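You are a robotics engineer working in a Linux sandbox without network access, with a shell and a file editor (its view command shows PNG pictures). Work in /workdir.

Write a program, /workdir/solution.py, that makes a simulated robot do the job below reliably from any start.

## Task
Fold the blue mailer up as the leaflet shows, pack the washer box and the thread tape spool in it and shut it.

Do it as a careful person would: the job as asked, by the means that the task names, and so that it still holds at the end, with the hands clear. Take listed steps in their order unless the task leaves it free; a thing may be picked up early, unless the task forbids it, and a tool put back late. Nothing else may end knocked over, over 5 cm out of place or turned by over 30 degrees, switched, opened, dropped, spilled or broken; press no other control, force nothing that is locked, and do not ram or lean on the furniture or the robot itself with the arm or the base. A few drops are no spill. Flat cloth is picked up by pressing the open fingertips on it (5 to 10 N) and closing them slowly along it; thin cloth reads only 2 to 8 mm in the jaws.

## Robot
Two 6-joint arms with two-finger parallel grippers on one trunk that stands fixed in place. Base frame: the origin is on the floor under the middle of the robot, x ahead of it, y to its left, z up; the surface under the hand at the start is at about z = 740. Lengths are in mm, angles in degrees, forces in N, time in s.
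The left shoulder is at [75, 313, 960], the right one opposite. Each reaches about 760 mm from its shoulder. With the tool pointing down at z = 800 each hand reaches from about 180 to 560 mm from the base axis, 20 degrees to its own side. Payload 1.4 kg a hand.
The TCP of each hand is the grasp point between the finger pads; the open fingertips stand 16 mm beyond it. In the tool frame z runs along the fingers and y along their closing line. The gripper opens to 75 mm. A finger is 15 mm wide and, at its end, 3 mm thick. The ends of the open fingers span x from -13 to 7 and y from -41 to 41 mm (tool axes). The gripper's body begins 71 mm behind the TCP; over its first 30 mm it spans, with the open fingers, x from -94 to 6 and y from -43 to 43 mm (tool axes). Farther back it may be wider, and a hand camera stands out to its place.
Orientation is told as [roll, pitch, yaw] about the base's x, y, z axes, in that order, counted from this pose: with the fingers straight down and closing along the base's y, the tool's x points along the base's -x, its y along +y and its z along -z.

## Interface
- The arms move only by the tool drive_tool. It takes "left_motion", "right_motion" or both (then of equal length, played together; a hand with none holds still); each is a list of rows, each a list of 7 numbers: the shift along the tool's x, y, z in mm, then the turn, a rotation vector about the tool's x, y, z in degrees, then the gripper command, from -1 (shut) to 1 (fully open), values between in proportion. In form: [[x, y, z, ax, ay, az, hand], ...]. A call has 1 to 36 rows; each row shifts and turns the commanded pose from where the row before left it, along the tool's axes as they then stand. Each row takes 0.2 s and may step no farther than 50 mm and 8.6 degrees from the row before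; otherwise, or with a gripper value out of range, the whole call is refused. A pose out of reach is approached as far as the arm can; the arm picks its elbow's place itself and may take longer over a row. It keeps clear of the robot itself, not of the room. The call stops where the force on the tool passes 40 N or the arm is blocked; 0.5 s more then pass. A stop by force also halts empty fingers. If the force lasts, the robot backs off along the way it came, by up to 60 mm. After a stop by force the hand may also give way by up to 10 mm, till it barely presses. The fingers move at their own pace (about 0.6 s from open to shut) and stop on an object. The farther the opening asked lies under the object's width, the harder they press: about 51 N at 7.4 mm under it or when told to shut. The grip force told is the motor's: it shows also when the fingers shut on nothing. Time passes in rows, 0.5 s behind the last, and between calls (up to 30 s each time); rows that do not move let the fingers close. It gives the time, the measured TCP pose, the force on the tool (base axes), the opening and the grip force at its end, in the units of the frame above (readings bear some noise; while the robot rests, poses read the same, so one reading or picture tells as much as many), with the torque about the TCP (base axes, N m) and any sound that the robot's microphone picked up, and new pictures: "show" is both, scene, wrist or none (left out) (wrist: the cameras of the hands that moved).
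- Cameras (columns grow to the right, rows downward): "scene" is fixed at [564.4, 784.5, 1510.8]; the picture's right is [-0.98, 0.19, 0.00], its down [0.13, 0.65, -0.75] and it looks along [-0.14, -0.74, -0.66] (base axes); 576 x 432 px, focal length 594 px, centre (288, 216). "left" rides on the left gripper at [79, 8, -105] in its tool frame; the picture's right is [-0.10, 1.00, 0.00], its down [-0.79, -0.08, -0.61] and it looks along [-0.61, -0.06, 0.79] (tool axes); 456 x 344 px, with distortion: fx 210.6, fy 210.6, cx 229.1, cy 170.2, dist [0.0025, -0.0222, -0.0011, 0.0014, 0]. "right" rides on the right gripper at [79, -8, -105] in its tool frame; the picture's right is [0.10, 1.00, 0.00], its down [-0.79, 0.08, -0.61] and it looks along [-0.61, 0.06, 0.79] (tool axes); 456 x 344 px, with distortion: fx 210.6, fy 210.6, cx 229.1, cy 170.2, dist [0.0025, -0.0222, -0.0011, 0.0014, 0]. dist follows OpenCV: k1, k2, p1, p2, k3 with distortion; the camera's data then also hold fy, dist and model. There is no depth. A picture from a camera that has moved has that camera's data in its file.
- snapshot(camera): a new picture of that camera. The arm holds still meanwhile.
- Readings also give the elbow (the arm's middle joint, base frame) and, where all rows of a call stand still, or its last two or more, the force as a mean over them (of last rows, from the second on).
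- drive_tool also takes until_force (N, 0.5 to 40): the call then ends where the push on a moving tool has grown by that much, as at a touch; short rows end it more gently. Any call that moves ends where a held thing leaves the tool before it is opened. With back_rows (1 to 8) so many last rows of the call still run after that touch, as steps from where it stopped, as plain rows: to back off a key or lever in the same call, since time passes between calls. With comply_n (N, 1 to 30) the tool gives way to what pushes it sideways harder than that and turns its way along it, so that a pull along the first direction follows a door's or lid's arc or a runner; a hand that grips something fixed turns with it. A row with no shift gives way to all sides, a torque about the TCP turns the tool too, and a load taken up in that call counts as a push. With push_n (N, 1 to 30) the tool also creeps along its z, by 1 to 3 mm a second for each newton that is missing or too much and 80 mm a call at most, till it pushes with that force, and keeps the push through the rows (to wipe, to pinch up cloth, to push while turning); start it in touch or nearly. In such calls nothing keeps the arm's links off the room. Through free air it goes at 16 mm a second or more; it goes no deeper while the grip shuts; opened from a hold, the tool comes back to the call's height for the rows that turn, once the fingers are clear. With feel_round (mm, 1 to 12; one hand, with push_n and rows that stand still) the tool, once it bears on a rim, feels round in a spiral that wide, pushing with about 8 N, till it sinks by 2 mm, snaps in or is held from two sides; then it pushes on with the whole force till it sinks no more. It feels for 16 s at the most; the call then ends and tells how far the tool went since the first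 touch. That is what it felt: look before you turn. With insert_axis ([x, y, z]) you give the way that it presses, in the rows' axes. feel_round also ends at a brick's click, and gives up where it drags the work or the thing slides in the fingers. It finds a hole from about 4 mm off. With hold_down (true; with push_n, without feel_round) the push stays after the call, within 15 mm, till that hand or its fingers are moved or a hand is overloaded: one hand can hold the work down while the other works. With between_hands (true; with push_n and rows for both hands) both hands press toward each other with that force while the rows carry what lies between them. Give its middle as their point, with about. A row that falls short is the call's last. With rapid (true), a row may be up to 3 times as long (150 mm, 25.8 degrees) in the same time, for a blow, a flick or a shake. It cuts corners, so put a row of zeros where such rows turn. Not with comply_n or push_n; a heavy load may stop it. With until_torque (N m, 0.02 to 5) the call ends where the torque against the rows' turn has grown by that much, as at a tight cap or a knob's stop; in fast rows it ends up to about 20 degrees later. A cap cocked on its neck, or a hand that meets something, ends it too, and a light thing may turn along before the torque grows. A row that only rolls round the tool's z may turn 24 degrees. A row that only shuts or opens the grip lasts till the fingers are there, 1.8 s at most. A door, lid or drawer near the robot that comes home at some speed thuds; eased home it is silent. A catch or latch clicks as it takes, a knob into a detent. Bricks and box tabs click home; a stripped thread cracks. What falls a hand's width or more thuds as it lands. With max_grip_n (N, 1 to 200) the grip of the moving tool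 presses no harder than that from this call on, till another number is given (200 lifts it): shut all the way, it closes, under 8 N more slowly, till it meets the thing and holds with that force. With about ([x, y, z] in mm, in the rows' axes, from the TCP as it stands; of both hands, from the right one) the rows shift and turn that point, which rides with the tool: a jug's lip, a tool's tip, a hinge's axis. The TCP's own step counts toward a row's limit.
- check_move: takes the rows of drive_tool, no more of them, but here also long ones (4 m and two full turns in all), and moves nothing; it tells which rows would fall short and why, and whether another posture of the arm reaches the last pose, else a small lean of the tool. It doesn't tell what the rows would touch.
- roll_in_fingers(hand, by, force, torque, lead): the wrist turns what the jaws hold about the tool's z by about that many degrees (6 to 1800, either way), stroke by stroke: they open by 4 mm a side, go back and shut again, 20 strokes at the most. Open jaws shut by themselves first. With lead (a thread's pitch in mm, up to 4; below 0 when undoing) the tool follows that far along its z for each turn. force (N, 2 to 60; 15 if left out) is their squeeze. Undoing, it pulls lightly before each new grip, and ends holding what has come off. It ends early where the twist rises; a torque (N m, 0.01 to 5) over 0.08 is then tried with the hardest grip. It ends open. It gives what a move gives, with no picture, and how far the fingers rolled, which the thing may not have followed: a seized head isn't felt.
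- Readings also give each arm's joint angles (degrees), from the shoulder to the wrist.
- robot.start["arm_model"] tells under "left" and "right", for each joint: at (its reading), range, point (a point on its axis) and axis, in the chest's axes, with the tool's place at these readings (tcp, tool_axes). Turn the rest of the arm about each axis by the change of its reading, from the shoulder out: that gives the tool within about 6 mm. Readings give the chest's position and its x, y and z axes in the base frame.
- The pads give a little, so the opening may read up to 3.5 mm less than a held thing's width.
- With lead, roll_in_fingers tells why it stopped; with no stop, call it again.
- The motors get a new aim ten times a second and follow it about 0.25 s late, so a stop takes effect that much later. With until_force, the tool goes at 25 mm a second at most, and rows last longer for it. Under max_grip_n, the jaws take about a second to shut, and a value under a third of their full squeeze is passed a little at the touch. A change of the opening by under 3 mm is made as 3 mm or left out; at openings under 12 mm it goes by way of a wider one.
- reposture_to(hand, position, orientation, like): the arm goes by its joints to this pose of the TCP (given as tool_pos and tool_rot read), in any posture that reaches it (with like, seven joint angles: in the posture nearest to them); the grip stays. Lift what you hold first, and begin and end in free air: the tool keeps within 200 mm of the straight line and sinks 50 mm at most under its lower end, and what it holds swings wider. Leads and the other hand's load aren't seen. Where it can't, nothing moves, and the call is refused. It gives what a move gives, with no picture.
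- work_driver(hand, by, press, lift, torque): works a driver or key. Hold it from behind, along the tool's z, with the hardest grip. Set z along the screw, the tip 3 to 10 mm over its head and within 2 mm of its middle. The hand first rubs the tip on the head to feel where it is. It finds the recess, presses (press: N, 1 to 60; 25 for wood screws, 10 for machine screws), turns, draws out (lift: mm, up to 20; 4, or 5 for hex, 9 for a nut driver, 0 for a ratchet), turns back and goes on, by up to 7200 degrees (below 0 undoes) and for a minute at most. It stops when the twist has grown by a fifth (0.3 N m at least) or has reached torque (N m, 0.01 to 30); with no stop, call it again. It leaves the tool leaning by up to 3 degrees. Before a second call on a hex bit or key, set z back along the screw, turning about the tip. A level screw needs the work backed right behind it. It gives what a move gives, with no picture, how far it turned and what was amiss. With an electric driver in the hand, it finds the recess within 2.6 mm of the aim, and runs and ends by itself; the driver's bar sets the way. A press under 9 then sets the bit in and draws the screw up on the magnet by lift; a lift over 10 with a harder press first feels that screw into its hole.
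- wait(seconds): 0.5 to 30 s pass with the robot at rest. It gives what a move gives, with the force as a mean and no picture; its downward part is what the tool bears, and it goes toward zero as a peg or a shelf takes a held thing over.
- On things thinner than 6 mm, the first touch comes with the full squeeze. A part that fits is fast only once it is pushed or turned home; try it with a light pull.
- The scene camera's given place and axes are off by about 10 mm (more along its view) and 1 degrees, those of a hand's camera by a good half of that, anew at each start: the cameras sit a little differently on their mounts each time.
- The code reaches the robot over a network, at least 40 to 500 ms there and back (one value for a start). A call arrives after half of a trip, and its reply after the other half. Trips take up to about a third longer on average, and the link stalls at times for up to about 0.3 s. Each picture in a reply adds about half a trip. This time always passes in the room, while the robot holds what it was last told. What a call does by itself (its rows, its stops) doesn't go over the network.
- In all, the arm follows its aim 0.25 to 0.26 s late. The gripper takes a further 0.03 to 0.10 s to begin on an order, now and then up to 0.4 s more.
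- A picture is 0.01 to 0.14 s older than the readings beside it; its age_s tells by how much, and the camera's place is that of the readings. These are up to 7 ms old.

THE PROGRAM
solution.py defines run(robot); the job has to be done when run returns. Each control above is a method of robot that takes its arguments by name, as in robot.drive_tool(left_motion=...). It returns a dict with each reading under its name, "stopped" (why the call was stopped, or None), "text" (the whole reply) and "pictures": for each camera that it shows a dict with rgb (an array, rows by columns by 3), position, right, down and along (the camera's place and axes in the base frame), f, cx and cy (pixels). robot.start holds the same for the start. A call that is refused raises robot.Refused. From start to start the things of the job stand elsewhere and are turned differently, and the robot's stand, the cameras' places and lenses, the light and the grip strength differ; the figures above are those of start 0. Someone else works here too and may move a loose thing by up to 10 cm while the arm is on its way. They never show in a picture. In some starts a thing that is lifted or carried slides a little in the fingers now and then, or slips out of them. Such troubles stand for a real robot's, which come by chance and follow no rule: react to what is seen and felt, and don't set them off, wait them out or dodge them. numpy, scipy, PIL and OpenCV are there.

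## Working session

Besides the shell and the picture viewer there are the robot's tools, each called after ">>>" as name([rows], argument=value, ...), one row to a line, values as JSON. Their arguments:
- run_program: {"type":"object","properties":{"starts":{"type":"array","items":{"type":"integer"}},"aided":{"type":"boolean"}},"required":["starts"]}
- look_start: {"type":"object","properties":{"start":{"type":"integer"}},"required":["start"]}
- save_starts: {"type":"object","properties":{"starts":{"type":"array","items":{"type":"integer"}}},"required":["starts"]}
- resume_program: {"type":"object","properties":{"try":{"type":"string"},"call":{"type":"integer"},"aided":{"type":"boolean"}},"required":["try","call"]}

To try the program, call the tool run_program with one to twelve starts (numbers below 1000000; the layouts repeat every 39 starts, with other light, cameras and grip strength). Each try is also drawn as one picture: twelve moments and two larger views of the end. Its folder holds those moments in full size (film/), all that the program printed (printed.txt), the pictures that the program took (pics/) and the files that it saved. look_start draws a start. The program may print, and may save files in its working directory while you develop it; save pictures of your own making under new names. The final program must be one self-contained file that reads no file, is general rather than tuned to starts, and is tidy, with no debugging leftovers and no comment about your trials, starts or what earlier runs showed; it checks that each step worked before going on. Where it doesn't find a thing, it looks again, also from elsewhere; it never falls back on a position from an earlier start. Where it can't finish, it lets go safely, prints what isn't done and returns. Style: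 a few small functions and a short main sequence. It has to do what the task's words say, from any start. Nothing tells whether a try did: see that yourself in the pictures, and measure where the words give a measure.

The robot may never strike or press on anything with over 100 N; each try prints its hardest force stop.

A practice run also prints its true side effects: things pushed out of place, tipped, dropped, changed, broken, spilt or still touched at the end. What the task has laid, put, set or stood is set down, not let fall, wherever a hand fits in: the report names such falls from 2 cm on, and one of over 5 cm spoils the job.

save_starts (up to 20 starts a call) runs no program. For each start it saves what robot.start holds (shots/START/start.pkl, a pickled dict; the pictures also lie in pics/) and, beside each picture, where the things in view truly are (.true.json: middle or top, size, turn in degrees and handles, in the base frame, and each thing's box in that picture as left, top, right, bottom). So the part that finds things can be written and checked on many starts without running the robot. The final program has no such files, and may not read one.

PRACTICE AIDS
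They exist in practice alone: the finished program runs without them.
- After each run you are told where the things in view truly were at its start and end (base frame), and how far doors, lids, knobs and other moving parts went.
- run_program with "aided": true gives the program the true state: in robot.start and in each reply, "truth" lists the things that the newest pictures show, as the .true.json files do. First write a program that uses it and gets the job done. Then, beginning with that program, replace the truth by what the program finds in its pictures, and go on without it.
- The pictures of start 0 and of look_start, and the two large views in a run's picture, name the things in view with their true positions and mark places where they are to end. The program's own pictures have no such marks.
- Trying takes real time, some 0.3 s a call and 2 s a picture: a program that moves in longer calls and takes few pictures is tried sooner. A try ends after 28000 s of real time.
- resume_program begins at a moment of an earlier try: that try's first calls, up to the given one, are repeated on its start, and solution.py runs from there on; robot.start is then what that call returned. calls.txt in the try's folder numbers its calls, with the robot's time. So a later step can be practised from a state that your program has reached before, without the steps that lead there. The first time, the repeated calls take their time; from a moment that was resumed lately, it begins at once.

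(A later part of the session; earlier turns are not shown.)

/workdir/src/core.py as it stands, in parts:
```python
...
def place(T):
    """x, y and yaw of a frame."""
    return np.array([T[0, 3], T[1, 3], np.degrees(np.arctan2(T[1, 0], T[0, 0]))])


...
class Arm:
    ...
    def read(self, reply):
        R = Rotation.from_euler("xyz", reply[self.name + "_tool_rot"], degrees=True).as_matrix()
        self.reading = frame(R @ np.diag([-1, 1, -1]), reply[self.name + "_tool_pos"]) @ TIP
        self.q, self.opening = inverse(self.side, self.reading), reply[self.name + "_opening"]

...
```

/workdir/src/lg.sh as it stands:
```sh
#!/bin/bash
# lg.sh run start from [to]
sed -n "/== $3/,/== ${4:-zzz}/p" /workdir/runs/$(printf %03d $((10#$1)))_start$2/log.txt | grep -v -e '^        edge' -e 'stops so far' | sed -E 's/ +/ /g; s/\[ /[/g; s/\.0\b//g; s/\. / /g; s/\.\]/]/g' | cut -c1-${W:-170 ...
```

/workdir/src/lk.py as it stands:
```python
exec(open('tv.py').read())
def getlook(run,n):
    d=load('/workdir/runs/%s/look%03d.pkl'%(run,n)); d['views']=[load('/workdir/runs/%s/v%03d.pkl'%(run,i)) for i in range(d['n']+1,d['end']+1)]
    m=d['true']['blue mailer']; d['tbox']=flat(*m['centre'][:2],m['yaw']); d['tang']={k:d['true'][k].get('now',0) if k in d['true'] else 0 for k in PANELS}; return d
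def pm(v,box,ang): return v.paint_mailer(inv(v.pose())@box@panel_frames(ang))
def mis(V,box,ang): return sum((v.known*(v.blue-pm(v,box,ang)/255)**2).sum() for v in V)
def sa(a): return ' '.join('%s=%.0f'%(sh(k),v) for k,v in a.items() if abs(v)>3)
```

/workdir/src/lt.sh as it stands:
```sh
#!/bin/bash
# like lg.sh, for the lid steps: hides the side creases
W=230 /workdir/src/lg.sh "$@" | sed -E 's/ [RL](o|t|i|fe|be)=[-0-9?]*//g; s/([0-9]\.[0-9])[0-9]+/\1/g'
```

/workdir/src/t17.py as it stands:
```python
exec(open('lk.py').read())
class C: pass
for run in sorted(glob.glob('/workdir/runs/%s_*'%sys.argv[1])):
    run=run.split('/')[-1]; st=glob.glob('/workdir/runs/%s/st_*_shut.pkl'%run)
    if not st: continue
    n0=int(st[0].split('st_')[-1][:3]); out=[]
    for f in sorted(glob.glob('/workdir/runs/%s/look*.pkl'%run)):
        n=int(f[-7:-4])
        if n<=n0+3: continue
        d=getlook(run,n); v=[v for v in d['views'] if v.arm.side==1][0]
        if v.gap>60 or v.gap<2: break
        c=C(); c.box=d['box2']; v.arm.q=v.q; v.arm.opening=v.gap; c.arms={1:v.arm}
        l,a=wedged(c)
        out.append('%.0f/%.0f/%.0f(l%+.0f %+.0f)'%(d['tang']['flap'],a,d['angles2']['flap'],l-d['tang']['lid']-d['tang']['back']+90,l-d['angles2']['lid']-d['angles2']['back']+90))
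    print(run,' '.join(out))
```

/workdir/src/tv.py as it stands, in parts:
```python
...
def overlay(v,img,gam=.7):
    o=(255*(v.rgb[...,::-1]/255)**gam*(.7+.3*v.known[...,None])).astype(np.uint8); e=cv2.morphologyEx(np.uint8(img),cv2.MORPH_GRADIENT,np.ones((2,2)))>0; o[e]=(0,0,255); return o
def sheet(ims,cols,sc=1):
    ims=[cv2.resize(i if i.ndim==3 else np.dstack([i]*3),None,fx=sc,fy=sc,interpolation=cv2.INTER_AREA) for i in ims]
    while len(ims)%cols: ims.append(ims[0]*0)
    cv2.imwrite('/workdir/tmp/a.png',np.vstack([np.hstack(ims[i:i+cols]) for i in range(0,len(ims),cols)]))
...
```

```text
truly, parts that move: blue mailer front wall turns from 90 (shut) to 0 (open) degrees: 0 at the start, 0 to 137.6 on the way, 89.3 at the end; blue mailer back wall turns from 90 (shut) to 0 (open) degrees: -0 at the start, -0 to 137.4 on the way, 91.2 at the end; blue mailer right outer wall turns from 90 (shut) to 0 (open) degrees: -0 at the start, -0 to 90.4 on the way, 89.5 at the end; blue mailer right front ear turns from 90 (shut) to 0 (open) degrees: -0 at the start, -3.9 to 161.8 on the way, 89.5 at the end; blue mailer left outer wall turns from 90 (shut) to 0 (open) degrees: -0 at the start, -0 to 90.5 on the way, 89.5 at the end; blue mailer right back ear turns from 90 (shut) to 0 (open) degrees: 0 at the start, -3.6 to 152 on the way, 89.5 at the end; blue mailer right wall top turns from 90 (shut) to 0 (open) degrees: 0 at the start, -0.1 to 98.6 on the way, 92.8 at the end; blue mailer left front ear turns from 90 (shut) to 0 (open) degrees: -0 at the start, -3.9 to 153.2 on the way, 89.5 at the end

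start 17: the program ran to its end; ended at 574 s after 211 calls; force stops 0; side effects: none; picture: runs/065_start17/film.png
truly, at the start (base frame, mm): blue mailer middle [330.0, -77.0, 741.0], turned -124.0 degrees; washer box middle [499.0, 156.0, 749.0], turned -113.0 degrees; blue mailer inside top [333.0, -79.0, 743.0], turned -124.0 degrees; thread tape spool middle [537.0, 76.0, 748.0], turned 18.0 degrees; blue mailer front wall middle [261.0, -31.0, 741.0], turned to 0.0 degrees (shut 90.0, open 0.0); blue mailer right front ear middle [201.0, -122.0, 741.0], turned to -0.0 degrees (shut 90.0, open 0.0); blue mailer right outer wall middle [264.0, -175.0, 741.0], turned to -0.0 degrees (shut 90.0, open 0.0); blue mailer right wall top middle [246.0, -201.0, 741.0], turned to 0.0 degrees (shut 90.0, open 0.0); blue mailer right inner wall middle [228.0, -228.0, 741.0], turned to 0.0 degrees (shut 90.0, open 0.0); blue mailer back wall middle [399.0, -124.0, 741.0], turned to -0.0 degrees (shut 90.0, open 0.0); blue mailer right back ear middle [337.0, -213.0, 741.0], turned to 0.0 degrees (shut 90.0, open 0.0); blue mailer left front ear middle [323.0, 59.0, 741.0], turned to -0.0 degrees (shut 90.0, open 0.0); blue mailer left outer wall middle [395.0, 20.0, 741.0], turned to -0.0 degrees (shut 90.0, open 0.0); blue mailer left wall top middle [413.0, 47.0, 741.0], turned to 0.0 degrees (shut 90.0, open 0.0); blue mailer left back ear middle [458.0, -33.0, 741.0], turned to 0.0 degrees (shut 90.0, open 0.0); blue mailer lid middle [466.0, -169.0, 741.0], turned to -0.0 degrees (shut 90.0, open 0.0)
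truly, at the end (base frame, mm): blue mailer middle [392.0, 0.0, 741.0], turned -96.0 degrees; blue mailer left wall top middle [401.0, 85.0, 799.0], turned to 92.8 degrees (shut 90.0, open 0.0); blue mailer right wall top middle [383.0, -84.0, 799.0], turned to 93.1 degrees (shut 90.0, open 0.0); blue mailer left outer wall middle [402.0, 88.0, 771.0], turned to 89.5 degrees (shut 90.0, open 0.0); blue mailer right outer wall middle [383.0, -88.0, 771.0], turned to 89.5 degrees (shut 90.0, open 0.0); blue mailer left inner wall middle [401.0, 81.0, 771.0], turned to 86.5 degrees (shut 90.0, open 0.0); blue mailer right inner wall middle [383.0, -81.0, 771.0], turned to 86.2 degrees (shut 90.0, open 0.0); blue mailer right lid wing middle [385.0, -75.0, 776.0], turned to 94.3 degrees (shut 90.0, open 0.0); blue mailer lid middle [392.0, 0.0, 797.0], turned to 91.3 degrees (shut 90.0, open 0.0); blue mailer front wall middle [338.0, 6.0, 770.0], turned to 89.2 degrees (shut 90.0, open 0.0); blue mailer back wall middle [445.0, -5.0, 771.0], turned to 91.2 degrees (shut 90.0, open 0.0); leaflet middle [684.0, -330.0, 873.0], turned -138.0 degrees
truly, parts that move: blue mailer front wall turns from 90 (shut) to 0 (open) degrees: 0 at the start, 0 to 138 on the way, 89.2 at the end; blue mailer right front ear turns from 90 (shut) to 0 (open) degrees: -0 at the start, -4.6 to 159.9 on the way, 89.5 at the end; blue mailer right outer wall turns from 90 (shut) to 0 (open) degrees: -0 at the start, -0 to 90.5 on the way, 89.5 at the end; blue mailer right wall top turns from 90 (shut) to 0 (open) degrees: 0 at the start, -0.1 to 98.3 on the way, 93.1 at the end; blue mailer right inner wall turns from 90 (shut) to 0 (open) degrees: 0 at the start, 0 to 99 on the way,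 86.2 at the end; blue mailer back wall turns from 90 (shut) to 0 (open) degrees: -0 at the start, -0.1 to 137.1 on the way, 91.2 at the end; blue mailer right back ear turns from 90 (shut) to 0 (open) degrees: 0 at the start, -3.6 to 154.5 on the way, 89.5 at the end; blue mailer left front ear turns from 90 (shut) to 0 (open) degrees: -0 at the start, -4.6 to 156.2 on the way, 89.5 at the end

start 19: the program ran to its end; ended at 643 s after 223 calls; force stops 0; side effects: none; picture: runs/065_start19/film.png
truly, at the start (base frame, mm): blue mailer middle [378.0, -156.0, 741.0], turned -104.0 degrees; washer box middle [542.0, 63.0, 749.0], turned 133.0 degrees; blue mailer inside top [381.0, -157.0, 743.0], turned -104.0 degrees; thread tape spool middle [667.0, 50.0, 748.0], turned 38.0 degrees; blue mailer right front ear middle [272.0, -241.0, 741.0], turned to -0.0 degrees (shut 90.0, open 0.0); blue mailer right outer wall middle [348.0, -270.0, 741.0], turned to -0.0 degrees (shut 90.0, open 0.0); blue mailer right wall top middle [340.0, -302.0, 741.0], turned to 0.0 degrees (shut 90.0, open 0.0); blue mailer front wall middle [298.0, -136.0, 741.0], turned to 0.0 degrees (shut 90.0, open 0.0); blue mailer right inner wall middle [333.0, -332.0, 741.0], turned to 0.0 degrees (shut 90.0, open 0.0); blue mailer right back ear middle [430.0, -282.0, 741.0], turned to 0.0 degrees (shut 90.0, open 0.0); blue mailer back wall middle [458.0, -177.0, 741.0], turned to -0.0 degrees (shut 90.0, open 0.0); blue mailer left front ear middle [325.0, -31.0, 741.0], turned to -0.0 degrees (shut 90.0, open 0.0); blue mailer right lid wing middle [513.0, -292.0, 741.0], turned to 0.0 degrees (shut 90.0, open 0.0); blue mailer left outer wall middle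 [407.0, -43.0, 741.0], turned to -0.0 degrees (shut 90.0, open 0.0); blue mailer lid middle [537.0, -197.0, 741.0], turned to -0.0 degrees (shut 90.0, open 0.0); blue mailer left back ear middle [484.0, -71.0, 741.0], turned to 0.0 degrees (shut 90.0, open 0.0)
truly, at the end (base frame, mm): blue mailer middle [372.0, -83.0, 741.0], turned -102.0 degrees; blue mailer left wall top middle [391.0, 0.0, 799.0], turned to 92.3 degrees (shut 90.0, open 0.0); blue mailer right wall top middle [354.0, -166.0, 799.0], turned to 92.8 degrees (shut 90.0, open 0.0); blue mailer left outer wall middle [391.0, 4.0, 771.0], turned to 89.5 degrees (shut 90.0, open 0.0); blue mailer left inner wall middle [390.0, -3.0, 771.0], turned to 87.0 degrees (shut 90.0, open 0.0); blue mailer right outer wall middle [353.0, -169.0, 771.0], turned to 89.5 degrees (shut 90.0, open 0.0); blue mailer right inner wall middle [355.0, -162.0, 771.0], turned to 86.4 degrees (shut 90.0, open 0.0); blue mailer right lid wing middle [357.0, -157.0, 776.0], turned to 92.6 degrees (shut 90.0, open 0.0); blue mailer lid middle [373.0, -83.0, 797.0], turned to 91.4 degrees (shut 90.0, open 0.0); blue mailer front wall middle [319.0, -71.0, 770.0], turned to 89.3 degrees (shut 90.0, open 0.0); blue mailer back wall middle [424.0, -94.0, 771.0], turned to 91.2 degrees (shut 90.0, open 0.0)
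truly, parts that move: blue mailer right front ear turns from 90 (shut) to 0 (open) degrees: -0 at the start, -4.8 to 156.7 on the way, 89.5 at the end; blue mailer right outer wall turns from 90 (shut) to 0 (open) degrees: -0 at the start, -0.5 to 90.4 on the way, 89.5 at the end; blue mailer right wall top turns from 90 (shut) to 0 (open) degrees: 0 at the start, -0.1 to 99.1 on the way, 92.8 at the end; blue mailer front wall turns from 90 (shut) to 0 (open) degrees: 0 at the start, -0.4 to 138.2 on the way, 89.3 at the end; blue mailer right inner wall turns from 90 (shut) to 0 (open) degrees: 0 at the start, 0 to 110.4 on the way, 86.4 at the end; blue mailer right back ear turns from 90 (shut) to 0 (open) degrees: 0 at the start, -3.5 to 146.5 on the way, 89.5 at the end; blue mailer back wall turns from 90 (shut) to 0 (open) degrees: -0 at the start, -0 to 136.8 on the way, 91.2 at the end; blue mailer left front ear turns from 90 (shut) to 0 (open) degrees: -0 at the start, -4.8 to 152.1 on the way, 89.5 at the end
TROUBLE pack the washer box wasn't caught

start 20: the program ran to its end; ended at 580 s after 210 calls; force stops 0; side effects: none; picture: runs/065_start20/film.png
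truly, at the start (base frame, mm): blue mailer middle [359.0, -55.0, 741.0], turned -130.0 degrees; washer box middle [575.0, 137.0, 749.0], turned -140.0 degrees; blue mailer inside top [362.0, -57.0, 743.0], turned -130.0 degrees; thread tape spool middle [627.0, 17.0, 748.0], turned 41.0 degrees; blue mailer left front ear middle [367.0, 81.0, 741.0], turned to -0.0 degrees (shut 90.0, open 0.0); blue mailer left inner wall middle [476.0, 84.0, 741.0], turned to 0.0 degrees (shut 90.0, open 0.0); blue mailer left wall top middle [456.0, 60.0, 741.0], turned to 0.0 degrees (shut 90.0, open 0.0); blue mailer left outer wall middle [435.0, 35.0, 741.0], turned to -0.0 degrees (shut 90.0, open 0.0); blue mailer front wall middle [296.0, -1.0, 741.0], turned to -0.0 degrees (shut 90.0, open 0.0); blue mailer left back ear middle [491.0, -25.0, 741.0], turned to 0.0 degrees (shut 90.0, open 0.0); blue mailer back wall middle [422.0, -108.0, 741.0], turned to -0.0 degrees (shut 90.0, open 0.0); blue mailer right front ear middle [226.0, -85.0, 741.0], turned to -0.0 degrees (shut 90.0, open 0.0); blue mailer left lid wing middle [548.0, -86.0, 741.0], turned to 0.0 degrees (shut 90.0, open 0.0); blue mailer right outer wall middle [283.0, -144.0, 741.0], turned to -0.0 degrees (shut 90.0, open 0.0); blue mailer right inner wall middle [242.0, -193.0, 741.0], turned to 0.0 degrees (shut 90.0, open 0.0); blue mailer right lid wing middle [421.0, -236.0, 741.0], turned to 0.0 degrees (shut 90.0, open 0.0)
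truly, at the end (base frame, mm): blue mailer middle [374.0, -28.0, 741.0], turned -93.0 degrees; blue mailer right wall top middle [369.0, -114.0, 799.0], turned to 93.1 degrees (shut 90.0, open 0.0); blue mailer left wall top middle [379.0, 57.0, 799.0], turned to 91.6 degrees (shut 90.0, open 0.0); blue mailer right outer wall middle [369.0, -117.0, 771.0], turned to 89.5 degrees (shut 90.0, open 0.0); blue mailer left outer wall middle [379.0, 60.0, 771.0], turned to 89.5 degrees (shut 90.0, open 0.0); blue mailer right lid wing middle [370.0, -104.0, 776.0], turned to 92.6 degrees (shut 90.0, open 0.0); blue mailer right inner wall middle [369.0, -110.0, 771.0], turned to 86.2 degrees (shut 90.0, open 0.0); blue mailer left inner wall middle [379.0, 53.0, 771.0], turned to 87.7 degrees (shut 90.0, open 0.0); blue mailer left lid wing middle [379.0, 46.0, 776.0], turned to 95.9 degrees (shut 90.0, open 0.0); blue mailer lid middle [374.0, -28.0, 797.0], turned to 91.5 degrees (shut 90.0, open 0.0); blue mailer front wall middle [320.0, -25.0, 770.0], turned to 89.3 degrees (shut 90.0, open 0.0); blue mailer back wall middle [427.0, -32.0, 771.0], turned to 91.1 degrees (shut 90.0, open 0.0); leaflet middle [721.0, -403.0, 873.0], turned -130.0 degrees
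truly, parts that move: blue mailer left front ear turns from 90 (shut) to 0 (open) degrees: -0 at the start, -4.6 to 153.9 on the way, 89.5 at the end; blue mailer left inner wall turns from 90 (shut) to 0 (open) degrees: 0 at the start, 0 to 109.8 on the way, 87.7 at the end; blue mailer left wall top turns from 90 (shut) to 0 (open) degrees: 0 at the start, -0.3 to 92 on the way, 91.6 at the end; blue mailer left outer wall turns from 90 (shut) to 0 (open) degrees: -0 at the start, -0 to 90.5 on the way, 89.5 at the end; blue mailer front wall turns from 90 (shut) to 0 (open) degrees: -0 at the start, -0 to 138 on the way, 89.3 at the end; blue mailer left back ear turns from 90 (shut) to 0 (open) degrees: 0 at the start, -1.3 to 153.6 on the way, 89.5 at the end; blue mailer back wall turns from 90 (shut) to 0 (open) degrees: -0 at the start, -0 to 136.6 on the way, 91.1 at the end; blue mailer right front ear turns from 90 (shut) to 0 (open) degrees: -0 at the start, -4.6 to 166.9 on the way, 89.5 at the end

start 21: the program ran to its end; ended at 642 s after 238 calls; force stops 1, the hardest at 40 N; side effects: none; picture: runs/065_start21/film.png
truly, at the start (base frame, mm): blue mailer middle [360.0, -64.0, 741.0], turned -157.0 degrees; washer box middle [484.0, 232.0, 749.0], turned 34.0 degrees; blue mailer inside top [361.0, -68.0, 743.0], turned -157.0 degrees; thread tape spool middle [549.0, 150.0, 748.0], turned 56.0 degrees; blue mailer right outer wall middle [252.0, -110.0, 741.0], turned to -0.0 degrees (shut 90.0, open 0.0); blue mailer back wall middle [392.0, -141.0, 741.0], turned to -0.0 degrees (shut 90.0, open 0.0); blue mailer right back ear middle [292.0, -182.0, 741.0], turned to 0.0 degrees (shut 90.0, open 0.0);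 blue mailer right wall top middle [222.0, -123.0, 741.0], turned to 0.0 degrees (shut 90.0, open 0.0); blue mailer front wall middle [327.0, 12.0, 741.0], turned to 0.0 degrees (shut 90.0, open 0.0); blue mailer right front ear middle [228.0, -32.0, 741.0], turned to -0.0 degrees (shut 90.0, open 0.0); blue mailer right inner wall middle [193.0, -135.0, 741.0], turned to 0.0 degrees (shut 90.0, open 0.0); blue mailer lid middle [424.0, -215.0, 741.0], turned to -0.0 degrees (shut 90.0, open 0.0); blue mailer right lid wing middle [334.0, -254.0, 741.0], turned to 0.0 degrees (shut 90.0, open 0.0); blue mailer left outer wall middle [468.0, -18.0, 741.0], turned to -0.0 degrees (shut 90.0, open 0.0); blue mailer left back ear middle [492.0, -97.0, 741.0], turned to 0.0 degrees (shut 90.0, open 0.0); blue mailer left front ear middle [428.0, 54.0, 741.0], turned to -0.0 degrees (shut 90.0, open 0.0)
truly, at the end (base frame, mm): blue mailer middle [403.0, 45.0, 741.0], turned -89.0 degrees; blue mailer right wall top middle [404.0, -40.0, 799.0], turned to 92.8 degrees (shut 90.0, open 0.0); blue mailer left wall top middle [401.0, 130.0, 799.0], turned to 92.4 degrees (shut 90.0, open 0.0); blue mailer right outer wall middle [404.0, -43.0, 771.0], turned to 89.5 degrees (shut 90.0, open 0.0); blue mailer right lid wing middle [405.0, -31.0, 776.0], turned to 91.7 degrees (shut 90.0, open 0.0); blue mailer right inner wall middle [404.0, -36.0, 771.0], turned to 86.5 degrees (shut 90.0, open 0.0); blue mailer left outer wall middle [401.0, 134.0, 771.0], turned to 89.5 degrees (shut 90.0, open 0.0); blue mailer left inner wall middle [401.0, 127.0, 771.0], turned to 86.9 degrees (shut 90.0, open 0.0); blue mailer lid middle [403.0, 45.0, 797.0], turned to 91.2 degrees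 (shut 90.0, open 0.0); blue mailer front wall middle [348.0, 44.0, 770.0], turned to 89.1 degrees (shut 90.0, open 0.0); blue mailer back wall middle [456.0, 46.0, 771.0], turned to 91.3 degrees (shut 90.0, open 0.0); leaflet middle [644.0, -318.0, 873.0], turned -127.0 degrees
truly, parts that move: blue mailer right outer wall turns from 90 (shut) to 0 (open) degrees: -0 at the start, -0.3 to 90.4 on the way, 89.5 at the end; blue mailer back wall turns from 90 (shut) to 0 (open) degrees: -0 at the start, -0 to 137.7 on the way, 91.3 at the end; blue mailer right back ear turns from 90 (shut) to 0 (open) degrees: 0 at the start, -3.9 to 145.9 on the way, 89.5 at the end; blue mailer right wall top turns from 90 (shut) to 0 (open) degrees: 0 at the start, -0.2 to 98.7 on the way, 92.8 at the end; blue mailer front wall turns from 90 (shut) to 0 (open) degrees: 0 at the start, 0 to 138.3 on the way, 89.1 at the end; blue mailer right front ear turns from 90 (shut) to 0 (open) degrees: -0 at the start, -4.9 to 151.7 on the way, 89.5 at the end; blue mailer right inner wall turns from 90 (shut) to 0 (open) degrees: 0 at the start, 0 to 109.2 on the way, 86.5 at the end; blue mailer lid turns from 90 (shut) to 0 (open) degrees: -0 at the start, -1.5 to 91.3 on the way, 91.2 at the end
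TROUBLE clear_way stopped in row 3 (left hand): the force on the tool passed its limit at 40 N (the readings are from after the stop); the commanded pose is now the measured one

start 23: the program ran to its end; ended at 595 s after 220 calls; force stops 0; side effects: none; picture: runs/065_start23/film.png
truly, at the start (base frame, mm): blue mailer middle [378.0, 15.0, 741.0], turned -136.0 degrees; washer box middle [581.0, 196.0, 749.0], turned -99.0 degrees; blue mailer inside top [381.0, 12.0, 743.0], turned -136.0 degrees; thread tape spool middle [658.0, 96.0, 748.0], turned 23.0 degrees; blue mailer right back ear middle [357.0, -119.0, 741.0], turned to 0.0 degrees (shut 90.0, open 0.0); blue mailer right outer wall middle [294.0, -67.0, 741.0], turned to -0.0 degrees (shut 90.0, open 0.0); blue mailer right wall top middle [270.0, -89.0, 741.0], turned to 0.0 degrees (shut 90.0, open 0.0); blue mailer right inner wall middle [248.0, -111.0, 741.0], turned to 0.0 degrees (shut 90.0, open 0.0); blue mailer left front ear middle [399.0, 150.0, 741.0], turned to -0.0 degrees (shut 90.0, open 0.0); blue mailer right lid wing middle [423.0, -172.0, 741.0], turned to 0.0 degrees (shut 90.0, open 0.0); blue mailer back wall middle [436.0, -44.0, 741.0], turned to -0.0 degrees (shut 90.0, open 0.0); blue mailer right front ear middle [243.0, -2.0, 741.0], turned to -0.0 degrees (shut 90.0, open 0.0); blue mailer front wall middle [320.0, 75.0, 741.0], turned to -0.0 degrees (shut 90.0, open 0.0); blue mailer lid middle [493.0, -103.0, 741.0], turned to -0.0 degrees (shut 90.0, open 0.0); blue mailer left outer wall middle [462.0, 97.0, 741.0], turned to -0.0 degrees (shut 90.0, open 0.0); blue mailer left wall top middle [486.0, 120.0, 741.0], turned to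 0.0 degrees (shut 90.0, open 0.0)
truly, at the end (base frame, mm): blue mailer middle [408.0, -7.0, 741.0], turned -91.0 degrees; blue mailer right wall top middle [407.0, -92.0, 799.0], turned to 93.2 degrees (shut 90.0, open 0.0); blue mailer right outer wall middle [407.0, -95.0, 771.0], turned to 89.5 degrees (shut 90.0, open 0.0); blue mailer left wall top middle [409.0, 78.0, 799.0], turned to 92.5 degrees (shut 90.0, open 0.0); blue mailer right inner wall middle [407.0, -88.0, 771.0], turned to 86.1 degrees (shut 90.0, open 0.0); blue mailer right lid wing middle [408.0, -82.0, 776.0], turned to 95.6 degrees (shut 90.0, open 0.0); blue mailer left outer wall middle [409.0, 82.0, 771.0], turned to 89.5 degrees (shut 90.0, open 0.0); blue mailer left inner wall middle [409.0, 75.0, 771.0], turned to 86.7 degrees (shut 90.0, open 0.0); blue mailer lid middle [408.0, -7.0, 797.0], turned to 91.3 degrees (shut 90.0, open 0.0); blue mailer front wall middle [353.0, -6.0, 770.0], turned to 89.2 degrees (shut 90.0, open 0.0); leaflet middle [674.0, -344.0, 873.0], turned -116.0 degrees
truly, parts that move: blue mailer right back ear turns from 90 (shut) to 0 (open) degrees: 0 at the start, -4.5 to 151.5 on the way, 89.5 at the end; blue mailer right outer wall turns from 90 (shut) to 0 (open) degrees: -0 at the start, -0.3 to 90.4 on the way, 89.5 at the end; blue mailer right wall top turns from 90 (shut) to 0 (open) degrees: 0 at the start, 0 to 99.3 on the way, 93.2 at the end; blue mailer right inner wall turns from 90 (shut) to 0 (open) degrees: 0 at the start, 0 to 102.4 on the way, 86.1 at the end; blue mailer left front ear turns from 90 (shut) to 0 (open) degrees: -0 at the start, -4 to 151.8 on the way, 89.5 at the end; blue mailer right lid wing turns from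 90 (shut) to 0 (open) degrees: 0 at the start, -1.5 to 162.6 on the way, 95.6 at the end; blue mailer back wall turns from 90 (shut) to 0 (open) degrees: -0 at the start, -0 to 137.4 on the way, 91.2 at the end; blue mailer right front ear turns from 90 (shut) to 0 (open) degrees: -0 at the start, -4 to 157.3 on the way, 89.5 at the end

start 24: the program ran to its end; ended at 613 s after 220 calls; force stops 0; side effects: none; picture: runs/065_start24/film.png
truly, at the start (base frame, mm): blue mailer middle [295.0, -96.0, 741.0], turned -130.0 degrees; washer box middle [470.0, 124.0, 749.0], turned 88.0 degrees; blue mailer inside top [298.0, -99.0, 743.0], turned -130.0 degrees; thread tape spool middle [530.0, -3.0, 748.0], turned 36.0 degrees; blue mailer right back ear middle [286.0, -232.0, 741.0], turned to 0.0 degrees (shut 90.0, open 0.0); blue mailer right outer wall middle [219.0, -186.0, 741.0], turned to -0.0 degrees (shut 90.0, open 0.0); blue mailer back wall middle [358.0, -150.0, 741.0], turned to -0.0 degrees (shut 90.0, open 0.0); blue mailer right wall top middle [198.0, -210.0, 741.0], turned to 0.0 degrees (shut 90.0, open 0.0); blue mailer right inner wall middle [177.0, -234.0, 741.0], turned to 0.0 degrees (shut 90.0, open 0.0); blue mailer right lid wing middle [357.0, -278.0, 741.0], turned to 0.0 degrees (shut 90.0, open 0.0); blue mailer right front ear middle [162.0, -126.0, 741.0], turned to -0.0 degrees (shut 90.0, open 0.0); blue mailer lid middle [420.0, -203.0, 741.0], turned to -0.0 degrees (shut 90.0, open 0.0); blue mailer front wall middle [232.0, -43.0, 741.0], turned to 0.0 degrees (shut 90.0, open 0.0); blue mailer left back ear middle [427.0, -67.0, 741.0], turned to 0.0 degrees (shut 90.0, open 0.0); blue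 mailer left outer wall middle [371.0, -7.0, 741.0], turned to -0.0 degrees (shut 90.0, open 0.0); blue mailer left lid wing middle [484.0, -129.0, 741.0], turned to 0.0 degrees (shut 90.0, open 0.0)
truly, at the end (base frame, mm): blue mailer middle [382.0, -8.0, 741.0], turned -92.0 degrees; blue mailer right wall top middle [379.0, -93.0, 799.0], turned to 92.9 degrees (shut 90.0, open 0.0); blue mailer left wall top middle [385.0, 77.0, 799.0], turned to 92.2 degrees (shut 90.0, open 0.0); blue mailer right outer wall middle [379.0, -96.0, 771.0], turned to 89.5 degrees (shut 90.0, open 0.0); blue mailer right inner wall middle [379.0, -89.0, 771.0], turned to 86.4 degrees (shut 90.0, open 0.0); blue mailer right lid wing middle [380.0, -83.0, 776.0], turned to 95.4 degrees (shut 90.0, open 0.0); blue mailer left outer wall middle [386.0, 81.0, 771.0], turned to 89.5 degrees (shut 90.0, open 0.0); blue mailer left inner wall middle [385.0, 73.0, 771.0], turned to 87.1 degrees (shut 90.0, open 0.0); blue mailer lid middle [383.0, -8.0, 797.0], turned to 91.3 degrees (shut 90.0, open 0.0); blue mailer front wall middle [328.0, -6.0, 770.0], turned to 89.2 degrees (shut 90.0, open 0.0); blue mailer back wall middle [436.0, -10.0, 771.0], turned to 91.2 degrees (shut 90.0, open 0.0); leaflet middle [573.0, -447.0, 873.0], turned -154.0 degrees; yellow dish towel middle [729.0, -78.0, 768.0], its own corners [[769.0, -197.0, 746.0], [733.0, -95.0, 741.0], [706.0, 11.0, 741.0], [792.0, -57.0, 741.0]], 16% lying open
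truly, parts that move: blue mailer right back ear turns from 90 (shut) to 0 (open) degrees: 0 at the start, -3.6 to 152.7 on the way, 89.5 at the end; blue mailer right outer wall turns from 90 (shut) to 0 (open) degrees: -0 at the start, -0 to 90.4 on the way, 89.5 at the end; blue mailer back wall turns from 90 (shut) to 0 (open) degrees: -0 at the start, -0 to 137.4 on the way, 91.2 at the end; blue mailer right wall top turns from 90 (shut) to 0 (open) degrees: 0 at the start, -0.2 to 99.1 on the way, 92.9 at the end; blue mailer right inner wall turns from 90 (shut) to 0 (open) degrees: 0 at the start, 0 to 99.5 on the way, 86.4 at the end; blue mailer right lid wing turns from 90 (shut) to 0 (open) degrees: 0 at the start, -2 to 164.6 on the way, 95.4 at the end; blue mailer right front ear turns from 90 (shut) to 0 (open) degrees: -0 at the start, -4.4 to 158.8 on the way, 89.5 at the end; blue mailer lid turns from 90 (shut) to 0 (open) degrees: -0 at the start, -1.6 to 91.3 on the way, 91.3 at the end

start 25: the program ran to its end; ended at 583 s after 212 calls; force stops 0; side effects: none; picture: runs/065_start25/film.png
truly, at the start (base frame, mm): blue mailer middle [386.0, -27.0, 741.0], turned -100.0 degrees; washer box middle [524.0, 259.0, 749.0], turned 74.0 degrees; blue mailer inside top [390.0, -28.0, 743.0], turned -100.0 degrees; thread tape spool middle [589.0, 122.0, 748.0], turned 12.0 degrees; blue mailer right front ear middle [287.0, -119.0, 741.0], turned to -0.0 degrees (shut 90.0, open 0.0); blue mailer front wall middle [305.0, -12.0, 741.0], turned to 0.0 degrees (shut 90.0, open 0.0); blue mailer right outer wall middle [365.0, -143.0, 741.0], turned to -0.0 degrees (shut 90.0, open 0.0); blue mailer right wall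 top middle [359.0, -175.0, 741.0], turned to 0.0 degrees (shut 90.0, open 0.0); blue mailer right inner wall middle [354.0, -206.0, 741.0], turned to 0.0 degrees (shut 90.0, open 0.0); blue mailer right back ear middle [447.0, -149.0, 741.0], turned to 0.0 degrees (shut 90.0, open 0.0); blue mailer left front ear middle [326.0, 94.0, 741.0], turned to -0.0 degrees (shut 90.0, open 0.0); blue mailer back wall middle [468.0, -42.0, 741.0], turned to -0.0 degrees (shut 90.0, open 0.0); blue mailer left outer wall middle [408.0, 88.0, 741.0], turned to -0.0 degrees (shut 90.0, open 0.0); blue mailer left wall top middle [413.0, 120.0, 741.0], turned to 0.0 degrees (shut 90.0, open 0.0); blue mailer right lid wing middle [531.0, -154.0, 741.0], turned to 0.0 degrees (shut 90.0, open 0.0); blue mailer left back ear middle [486.0, 65.0, 741.0], turned to 0.0 degrees (shut 90.0, open 0.0)
truly, at the end (base frame, mm): blue mailer middle [384.0, 4.0, 741.0], turned -95.0 degrees; blue mailer right wall top middle [377.0, -81.0, 799.0], turned to 92.7 degrees (shut 90.0, open 0.0); blue mailer left wall top middle [390.0, 89.0, 799.0], turned to 91.6 degrees (shut 90.0, open 0.0); blue mailer right outer wall middle [377.0, -85.0, 771.0], turned to 89.5 degrees (shut 90.0, open 0.0); blue mailer left outer wall middle [391.0, 92.0, 771.0], turned to 89.5 degrees (shut 90.0, open 0.0); blue mailer right inner wall middle [377.0, -77.0, 771.0], turned to 86.6 degrees (shut 90.0, open 0.0); blue mailer right lid wing middle [378.0, -72.0, 776.0], turned to 94.0 degrees (shut 90.0, open 0.0); blue mailer left inner wall middle [390.0, 85.0, 771.0], turned to 87.7 degrees (shut 90.0, open 0.0); blue mailer lid middle [384.0, 4.0, 797.0], turned to 91.3 degrees (shut 90.0, open 0.0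); blue mailer front wall middle [329.0, 8.0, 770.0], turned to 89.2 degrees (shut 90.0, open 0.0); leaflet middle [718.0, -296.0, 873.0], turned -119.0 degrees
truly, parts that move: blue mailer right front ear turns from 90 (shut) to 0 (open) degrees: -0 at the start, -5.7 to 159.1 on the way, 89.5 at the end; blue mailer front wall turns from 90 (shut) to 0 (open) degrees: 0 at the start, 0 to 138.8 on the way, 89.2 at the end; blue mailer right outer wall turns from 90 (shut) to 0 (open) degrees: -0 at the start, -0 to 90.5 on the way, 89.5 at the end; blue mailer right wall top turns from 90 (shut) to 0 (open) degrees: 0 at the start, -0.1 to 99.1 on the way, 92.7 at the end; blue mailer right inner wall turns from 90 (shut) to 0 (open) degrees: 0 at the start, 0 to 109.4 on the way, 86.6 at the end; blue mailer right back ear turns from 90 (shut) to 0 (open) degrees: 0 at the start, -3.7 to 156.5 on the way, 89.5 at the end; blue mailer left front ear turns from 90 (shut) to 0 (open) degrees: -0 at the start, -5.7 to 155.2 on the way, 89.5 at the end; blue mailer back wall turns from 90 (shut) to 0 (open) degrees: -0 at the start, -0 to 137.6 on the way, 91.2 at the end

start 26: the program ran to its end; ended at 645 s after 223 calls; force stops 0; side effects: none; picture: runs/065_start26/film.png
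truly, at the start (base frame, mm): blue mailer middle [530.0, 16.0, 741.0], turned 140.0 degrees; washer box middle [545.0, 233.0, 749.0], turned 72.0 degrees; blue mailer inside top [527.0, 13.0, 743.0], turned 140.0 degrees; thread tape spool middle [647.0, 142.0, 748.0], turned 33.0 degrees; blue mailer right lid wing middle [349.0, -49.0, 741.0], turned to 0.0 degrees (shut 90.0, open 0.0); blue mailer tuck flap middle [375.0, -171.0, 741.0], turned to -0.0 degrees (shut 90.0, open 0.0); blue mailer right back ear middle [394.0, 22.0, 741.0], turned to 0.0 degrees (shut 90.0, open 0.0); blue mailer lid middle [425.0, -111.0, 741.0], turned to -0.0 degrees (shut 90.0, open 0.0); blue mailer back wall middle [477.0, -48.0, 741.0], turned to -0.0 degrees (shut 90.0, open 0.0); blue mailer right wall top middle [414.0, 111.0, 741.0], turned to 0.0 degrees (shut 90.0, open 0.0); blue mailer right inner wall middle [390.0, 132.0, 741.0], turned to 0.0 degrees (shut 90.0, open 0.0); blue mailer right outer wall middle [439.0, 91.0, 741.0], turned to -0.0 degrees (shut 90.0, open 0.0); blue mailer left lid wing middle [500.0, -174.0, 741.0], turned to 0.0 degrees (shut 90.0, open 0.0); blue mailer left back ear middle [561.0, -117.0, 741.0], turned to 0.0 degrees (shut 90.0, open 0.0); blue mailer right front ear middle [498.0, 148.0, 741.0], turned to -0.0 degrees (shut 90.0, open 0.0); blue mailer front wall middle [583.0, 79.0, 741.0], turned to 0.0 degrees (shut 90.0, open 0.0)
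truly, at the end (base frame, mm): blue mailer middle [414.0, -9.0, 741.0], turned -94.0 degrees; blue mailer right wall top middle [408.0, -94.0, 799.0], turned to 92.9 degrees (shut 90.0, open 0.0); blue mailer left wall top middle [421.0, 76.0, 799.0], turned to 93.1 degrees (shut 90.0, open 0.0); blue mailer right outer wall middle [407.0, -98.0, 771.0], turned to 89.5 degrees (shut 90.0, open 0.0); blue mailer left outer wall middle [421.0, 79.0, 771.0], turned to 89.5 degrees (shut 90.0, open 0.0); blue mailer right inner wall middle [408.0, -91.0, 771.0], turned to 86.4 degrees (shut 90.0, open 0.0); blue mailer right lid wing middle [409.0, -85.0, 776.0], turned to 93.1 degrees (shut 90.0, open 0.0); blue mailer left inner wall middle [420.0, 72.0, 771.0], turned to 86.2 degrees (shut 90.0, open 0.0); blue mailer lid middle [415.0, -9.0, 797.0], turned to 91.5 degrees (shut 90.0, open 0.0); blue mailer front wall middle [360.0, -5.0, 770.0], turned to 89.4 degrees (shut 90.0, open 0.0); blue mailer back wall middle [467.0, -14.0, 771.0], turned to 91.0 degrees (shut 90.0, open 0.0); leaflet middle [743.0, -311.0, 873.0], turned -136.0 degrees
truly, parts that move: blue mailer right lid wing turns from 90 (shut) to 0 (open) degrees: 0 at the start, -1.1 to 159.4 on the way, 93.1 at the end; blue mailer tuck flap turns from 90 (shut) to 0 (open) degrees: -0 at the start, -1.3 to 121 on the way, 88 at the end; blue mailer right back ear turns from 90 (shut) to 0 (open) degrees: 0 at the start, -3.5 to 151.9 on the way, 89.5 at the end; blue mailer lid turns from 90 (shut) to 0 (open) degrees: -0 at the start, -1.5 to 91.5 on the way, 91.5 at the end; blue mailer back wall turns from 90 (shut) to 0 (open) degrees: -0 at the start, -0 to 137.3 on the way, 91 at the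 end; blue mailer right wall top turns from 90 (shut) to 0 (open) degrees: 0 at the start, -0.1 to 99.2 on the way, 92.9 at the end; blue mailer right inner wall turns from 90 (shut) to 0 (open) degrees: 0 at the start, 0 to 98.8 on the way, 86.4 at the end; blue mailer right outer wall turns from 90 (shut) to 0 (open) degrees: -0 at the start, -0.2 to 90.4 on the way, 89.5 at the end

start 27: the program ran to its end; ended at 662 s after 231 calls; force stops 0; side effects: none; picture: runs/065_start27/film.png
truly, at the start (base frame, mm): blue mailer middle [294.0, -46.0, 741.0], turned -122.0 degrees; washer box middle [424.0, 176.0, 749.0], turned 146.0 degrees; blue mailer inside top [298.0, -48.0, 743.0], turned -122.0 degrees; thread tape spool middle [514.0, 58.0, 748.0], turned 58.0 degrees; blue mailer back wall middle [365.0, -90.0, 741.0], turned to -0.0 degrees (shut 90.0, open 0.0); blue mailer right back ear middle [306.0, -181.0, 741.0], turned to 0.0 degrees (shut 90.0, open 0.0); blue mailer right outer wall middle [232.0, -145.0, 741.0], turned to -0.0 degrees (shut 90.0, open 0.0); blue mailer left front ear middle [283.0, 90.0, 741.0], turned to -0.0 degrees (shut 90.0, open 0.0); blue mailer right wall top middle [215.0, -173.0, 741.0], turned to 0.0 degrees (shut 90.0, open 0.0); blue mailer right lid wing middle [382.0, -217.0, 741.0], turned to 0.0 degrees (shut 90.0, open 0.0); blue mailer lid middle [434.0, -133.0, 741.0], turned to -0.0 degrees (shut 90.0, open 0.0); blue mailer left wall top middle [374.0, 81.0, 741.0], turned to 0.0 degrees (shut 90.0, open 0.0); blue mailer left outer wall middle [357.0, 54.0, 741.0], turned to -0.0 degrees (shut 90.0, open 0.0); blue mailer left inner wall middle [391.0, 108.0, 741.0],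 turned to 0.0 degrees (shut 90.0, open 0.0); blue mailer right inner wall middle [198.0, -200.0, 741.0], turned to 0.0 degrees (shut 90.0, open 0.0); blue mailer front wall middle [224.0, -2.0, 741.0], turned to 0.0 degrees (shut 90.0, open 0.0)
truly, at the end (base frame, mm): blue mailer middle [387.0, 2.0, 741.0], turned -91.0 degrees; blue mailer right wall top middle [385.0, -84.0, 799.0], turned to 92.8 degrees (shut 90.0, open 0.0); blue mailer left wall top middle [389.0, 87.0, 799.0], turned to 92.6 degrees (shut 90.0, open 0.0); blue mailer right outer wall middle [385.0, -87.0, 771.0], turned to 89.5 degrees (shut 90.0, open 0.0); blue mailer right lid wing middle [386.0, -75.0, 776.0], turned to 92.2 degrees (shut 90.0, open 0.0); blue mailer right inner wall middle [385.0, -80.0, 771.0], turned to 86.5 degrees (shut 90.0, open 0.0); blue mailer left outer wall middle [389.0, 90.0, 771.0], turned to 89.5 degrees (shut 90.0, open 0.0); blue mailer left inner wall middle [389.0, 83.0, 771.0], turned to 86.6 degrees (shut 90.0, open 0.0); blue mailer lid middle [387.0, 2.0, 797.0], turned to 91.2 degrees (shut 90.0, open 0.0); blue mailer front wall middle [333.0, 3.0, 770.0], turned to 89.1 degrees (shut 90.0, open 0.0); leaflet middle [579.0, -471.0, 873.0], turned -125.0 degrees; yellow dish towel middle [692.0, -43.0, 769.0], its own corners [[734.0, -161.0, 746.0], [697.0, -60.0, 741.0], [670.0, 46.0, 741.0], [757.0, -21.0, 741.0]], 16% lying open
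truly, parts that move: blue mailer back wall turns from 90 (shut) to 0 (open) degrees: -0 at the start, -0 to 137.6 on the way, 91.3 at the end; blue mailer right back ear turns from 90 (shut) to 0 (open) degrees: 0 at the start, -4.3 to 147.6 on the way, 89.5 at the end; blue mailer right outer wall turns from 90 (shut) to 0 (open) degrees: -0 at the start, -0.3 to 90.4 on the way, 89.5 at the end; blue mailer left front ear turns from 90 (shut) to 0 (open) degrees: -0 at the start, -4.5 to 158.7 on the way, 89.5 at the end; blue mailer right wall top turns from 90 (shut) to 0 (open) degrees: 0 at the start, -0.1 to 99.1 on the way, 92.8 at the end; blue mailer right lid wing turns from 90 (shut) to 0 (open) degrees: 0 at the start, -2 to 156.7 on the way, 92.2 at the end; blue mailer lid turns from 90 (shut) to 0 (open) degrees: -0 at the start, -1.9 to 91.2 on the way, 91.2 at the end; blue mailer left wall top turns from 90 (shut) to 0 (open) degrees: 0 at the start, -0.4 to 93.1 on the way, 92.6 at the end
```

```bash
cd /workdir/src; python3 t17.py 065; grep -h TEXT ../runs/065_*/log.txt | sed -E 's/ *TEXT [0-9]+//; s/[0-9]+/N/g' | cut -c1-110| sort | uniq -c | sort -rn; for s in 14 15 16 17 19 20 21 23 24 25 26 27; do ./lt.sh 65 $s shut | grep LOOK | tail -1 | cut -d' ' -f7-; done; W=150 ./lg.sh 65 21 clearS slide | head -24
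```

```text
065_start14 105/104/106(l+1 +1) 114/112/109(l+1 +2) 121/120/111(l+0 +2) 118/116/121(l-1 +0) 117/113/118(l-1 -0)
065_start15 108/108/108(l+1 +2) 119/122/120(l-1 -1) 117/119/120(l-1 -2) 114/114/124(l-1 -1)
065_start16 118/117/110(l+1 +1) 117/116/121(l-0 -1) 114/114/134(l-0 -1)
065_start17 115/112/117(l-1 -2) 122/119/123(l-1 -2) 118/116/120(l-2 -2) 115/112/129(l-2 -3)
065_start19 112/112/113(l+0 +0) 117/117/119(l+1 -0) 113/112/116(l+0 -0) 117/116/122(l+0 -0) 113/110/130(l+0 -1)
065_start20 110/109/110(l-0 +0) 120/117/114(l+0 +1) 116/114/116(l-0 -1) 119/118/118(l-1 -1) 114/112/123(l-1 -2)
065_start21 104/105/106(l+1 +1) 112/113/110(l+0 +0) 120/123/112(l+0 +0) 115/111/120(l-0 -1) 132/128/136(l+0 -0) 132/124/133(l-0 -1)
065_start23 103/105/107(l+1 +0) 112/114/117(l+1 +0) 115/118/121(l+1 +0) 107/103/113(l-0 -1) 124/116/131(l+0 -0) 122/109/123(l+0 -1)
065_start24 114/113/109(l+1 +2) 121/119/110(l+1 +2) 117/112/119(l-0 +0) 121/117/122(l-0 +0) 132/131/132(l-1 -0) 131/128/135(l-1 -1)
065_start25 114/112/115(l+0 -0) 124/123/126(l+0 -0) 125/124/131(l-0 -1) 122/119/127(l-0 -1)
065_start26 111/112/113(l-0 -1) 117/117/124(l-0 -0) 121/121/126(l-0 -1) 117/119/121(l-1 -2) 114/112/120(l-1 -2)
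065_start27 104/107/105(l+3 +2) 110/107/113(l+1 +1) 117/115/123(l+1 -0) 115/110/119(l-0 -0) 121/116/124(l-0 -0) 118/114/124(l-1 -2)
     26  stopped in row N (right hand): the held thing left the tool; the commanded pose is now the measured one
     24  heard: click, click
      6  stopped in row N (left hand): the held thing left the tool; the commanded pose is now the measured one
      1  stopped in row N (left hand): the force on the tool passed its limit at N N (the readings are from after the 
est [410.2 -6.2 -90.2] front=89 back=93 lid=93 flap=90 Rw=93 Lw=90
est [390.3 -1.4 -92.4] front=89 back=93 lid=100 flap=90 Rw=95 Lw=88
est [388.2 -8.6 -107.4] front=85 back=97 lid=97 flap=85 Rw=96 Lw=89
est [387.6 6.7 -94.3] front=89 back=92 lid=89 flap=89 Rw=93 Lw=94
est [382.2 -82.6 -102 ] front=89 back=93 lid=90 flap=88 Rw=93 Lw=92
est [388.5 -27.9 -92.4] front=89 back=93 lid=96 flap=88 Rw=86 Lw=93
est [402.1 38.9 -89.4] front=90 back=93 lid=96 flap=89 Rw=96 Lw=94
est [395.5 -12.6 -90.9] front=89 back=93 lid=90 flap=88 Rw=100 Lw=91
est [384.9 -5.7 -92 ] front=88 back=92 lid=89 flap=89 Rw=92 Lw=92
est [380.1 -1 -94.5] front=89 back=92 lid=85 flap=89 Rw=96 Lw=92
est [398.7 0.6 -93 ] front=88 back=93 lid=89 flap=88 Rw=94 Lw=91
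est [385.8 -7.2 -92.2] front=89 back=93 lid=87 flap=91 Rw=100 Lw=89
== clearS (call 7)
 #10 reach_round:1266 t18 l p[-270 -170 86] e[-1.2 -0.4 -4.1] o74.9
 #12 reach_round:1268 t20 l p[-261 -120 8] e[1.1 -2.9 3.1] o74.9
 #14 pick:1280 t24 l p[-261 -119 25] e[0.6 -1.9 -5.8] o49.6
 #15 put:1292 t27 l p[-376 -153 30] e[0.3 1.7 -1.3] o49.6
 TEXT 16 stopped in row 3 (left hand): the force on the tool passed its limit at 40 N (the readings are from after the stop); the commanded pose is no
 #16 put:1294 t28 l p[-373 -155 9] e[0 0 0] o49.6
TROUBLE clear_way stopped in row 3 (left hand): the force on the tool passed its limit at 40 N (the readings are from after the stop); the commanded p
 #17 get_clear:1537 t31 r p[10 209 324] e[-0.8 0.2 -2.3] o74.9
 #18 get_clear:1538 t33 r p[23 81 148] e[1.6 1.3 -2 ] o74.9
 #19 get_clear:1537 t36 l p[-344 -173 112] e[2 -2.6 -3.7] o73.3
 #20 get_clear:1538 t38 l p[-98 -281 150] e[-0.8 0.3 0.3] o73.3
 LOOK 22 attempt:1546 cpu 1.3 est [351.2 -67.1 -157.7] 
 true [360, -64, 741] -157 t0 
 #23 reach_round:1266 t44 l p[-273 -169 90] e[2 -0.1 -0.3] o73.3
 #25 reach_round:1266 t46 l p[-364 -220 80] e[0.9 -2.2 -0.8] o73.3
 #27 reach_round:1268 t49 l p[-374 -154 9] e[1.8 -3.6 3.5] o73.3
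 #29 pick:1280 t53 l p[-371 -153 21] e[4.8 -1.8 -11.4] o50.9
 #30 put:1292 t55 l p[-374 -156 25] e[4.7 -1.6 -6.5] o50.9
 #31 put:1294 t56 l p[-375 -154 8] e[3.8 0.8 2 ] o50.9
 #32 put:1297 t59 l p[-351 -170 96] e[1.7 -0.6 -3.8] o58.9
== clearW (call 32)
 #33 reach_round:1266 t61 l p[-201 -215 99] e[2.6 0.1 -0.1] o74.9
 #35 reach_round:1268 t64 l p[-232 -218 5] e[3.3 1.6 0.8] o74.9
```

```bash
cd /workdir/src; cat > t29.py <<'E'
exec(open('lk.py').read())
ims=[]
for s in (16,15,25):
    run='065_start%d'%s; n=int(sorted(glob.glob('/workdir/runs/%s/look*.pkl'%run))[-1][-7:-4]); d=getlook(run,n)
    print(s,place(d['box']),place(d['box2']),place(d['tbox']))
    for v in d['views']: ims.append(overlay(v,pm(v,d['box2'],d['angles2']))[:220]); ims.append(np.uint8(v.blue*255*(.3+.7*v.known))[:220])
sheet(ims,4,.72)
E
python3 t29.py
```

```text
16 [390.   -4.6 -92.3] [ 388.2   -8.6 -107.4] [372.   4. -93.]
15 [392.4  -2.8 -92.4] [390.3  -1.4 -92.4] [400.  -1. -93.]
25 [393.4  -1.6 -93.5] [380.1  -1.  -94.5] [384.   4. -95.]
```

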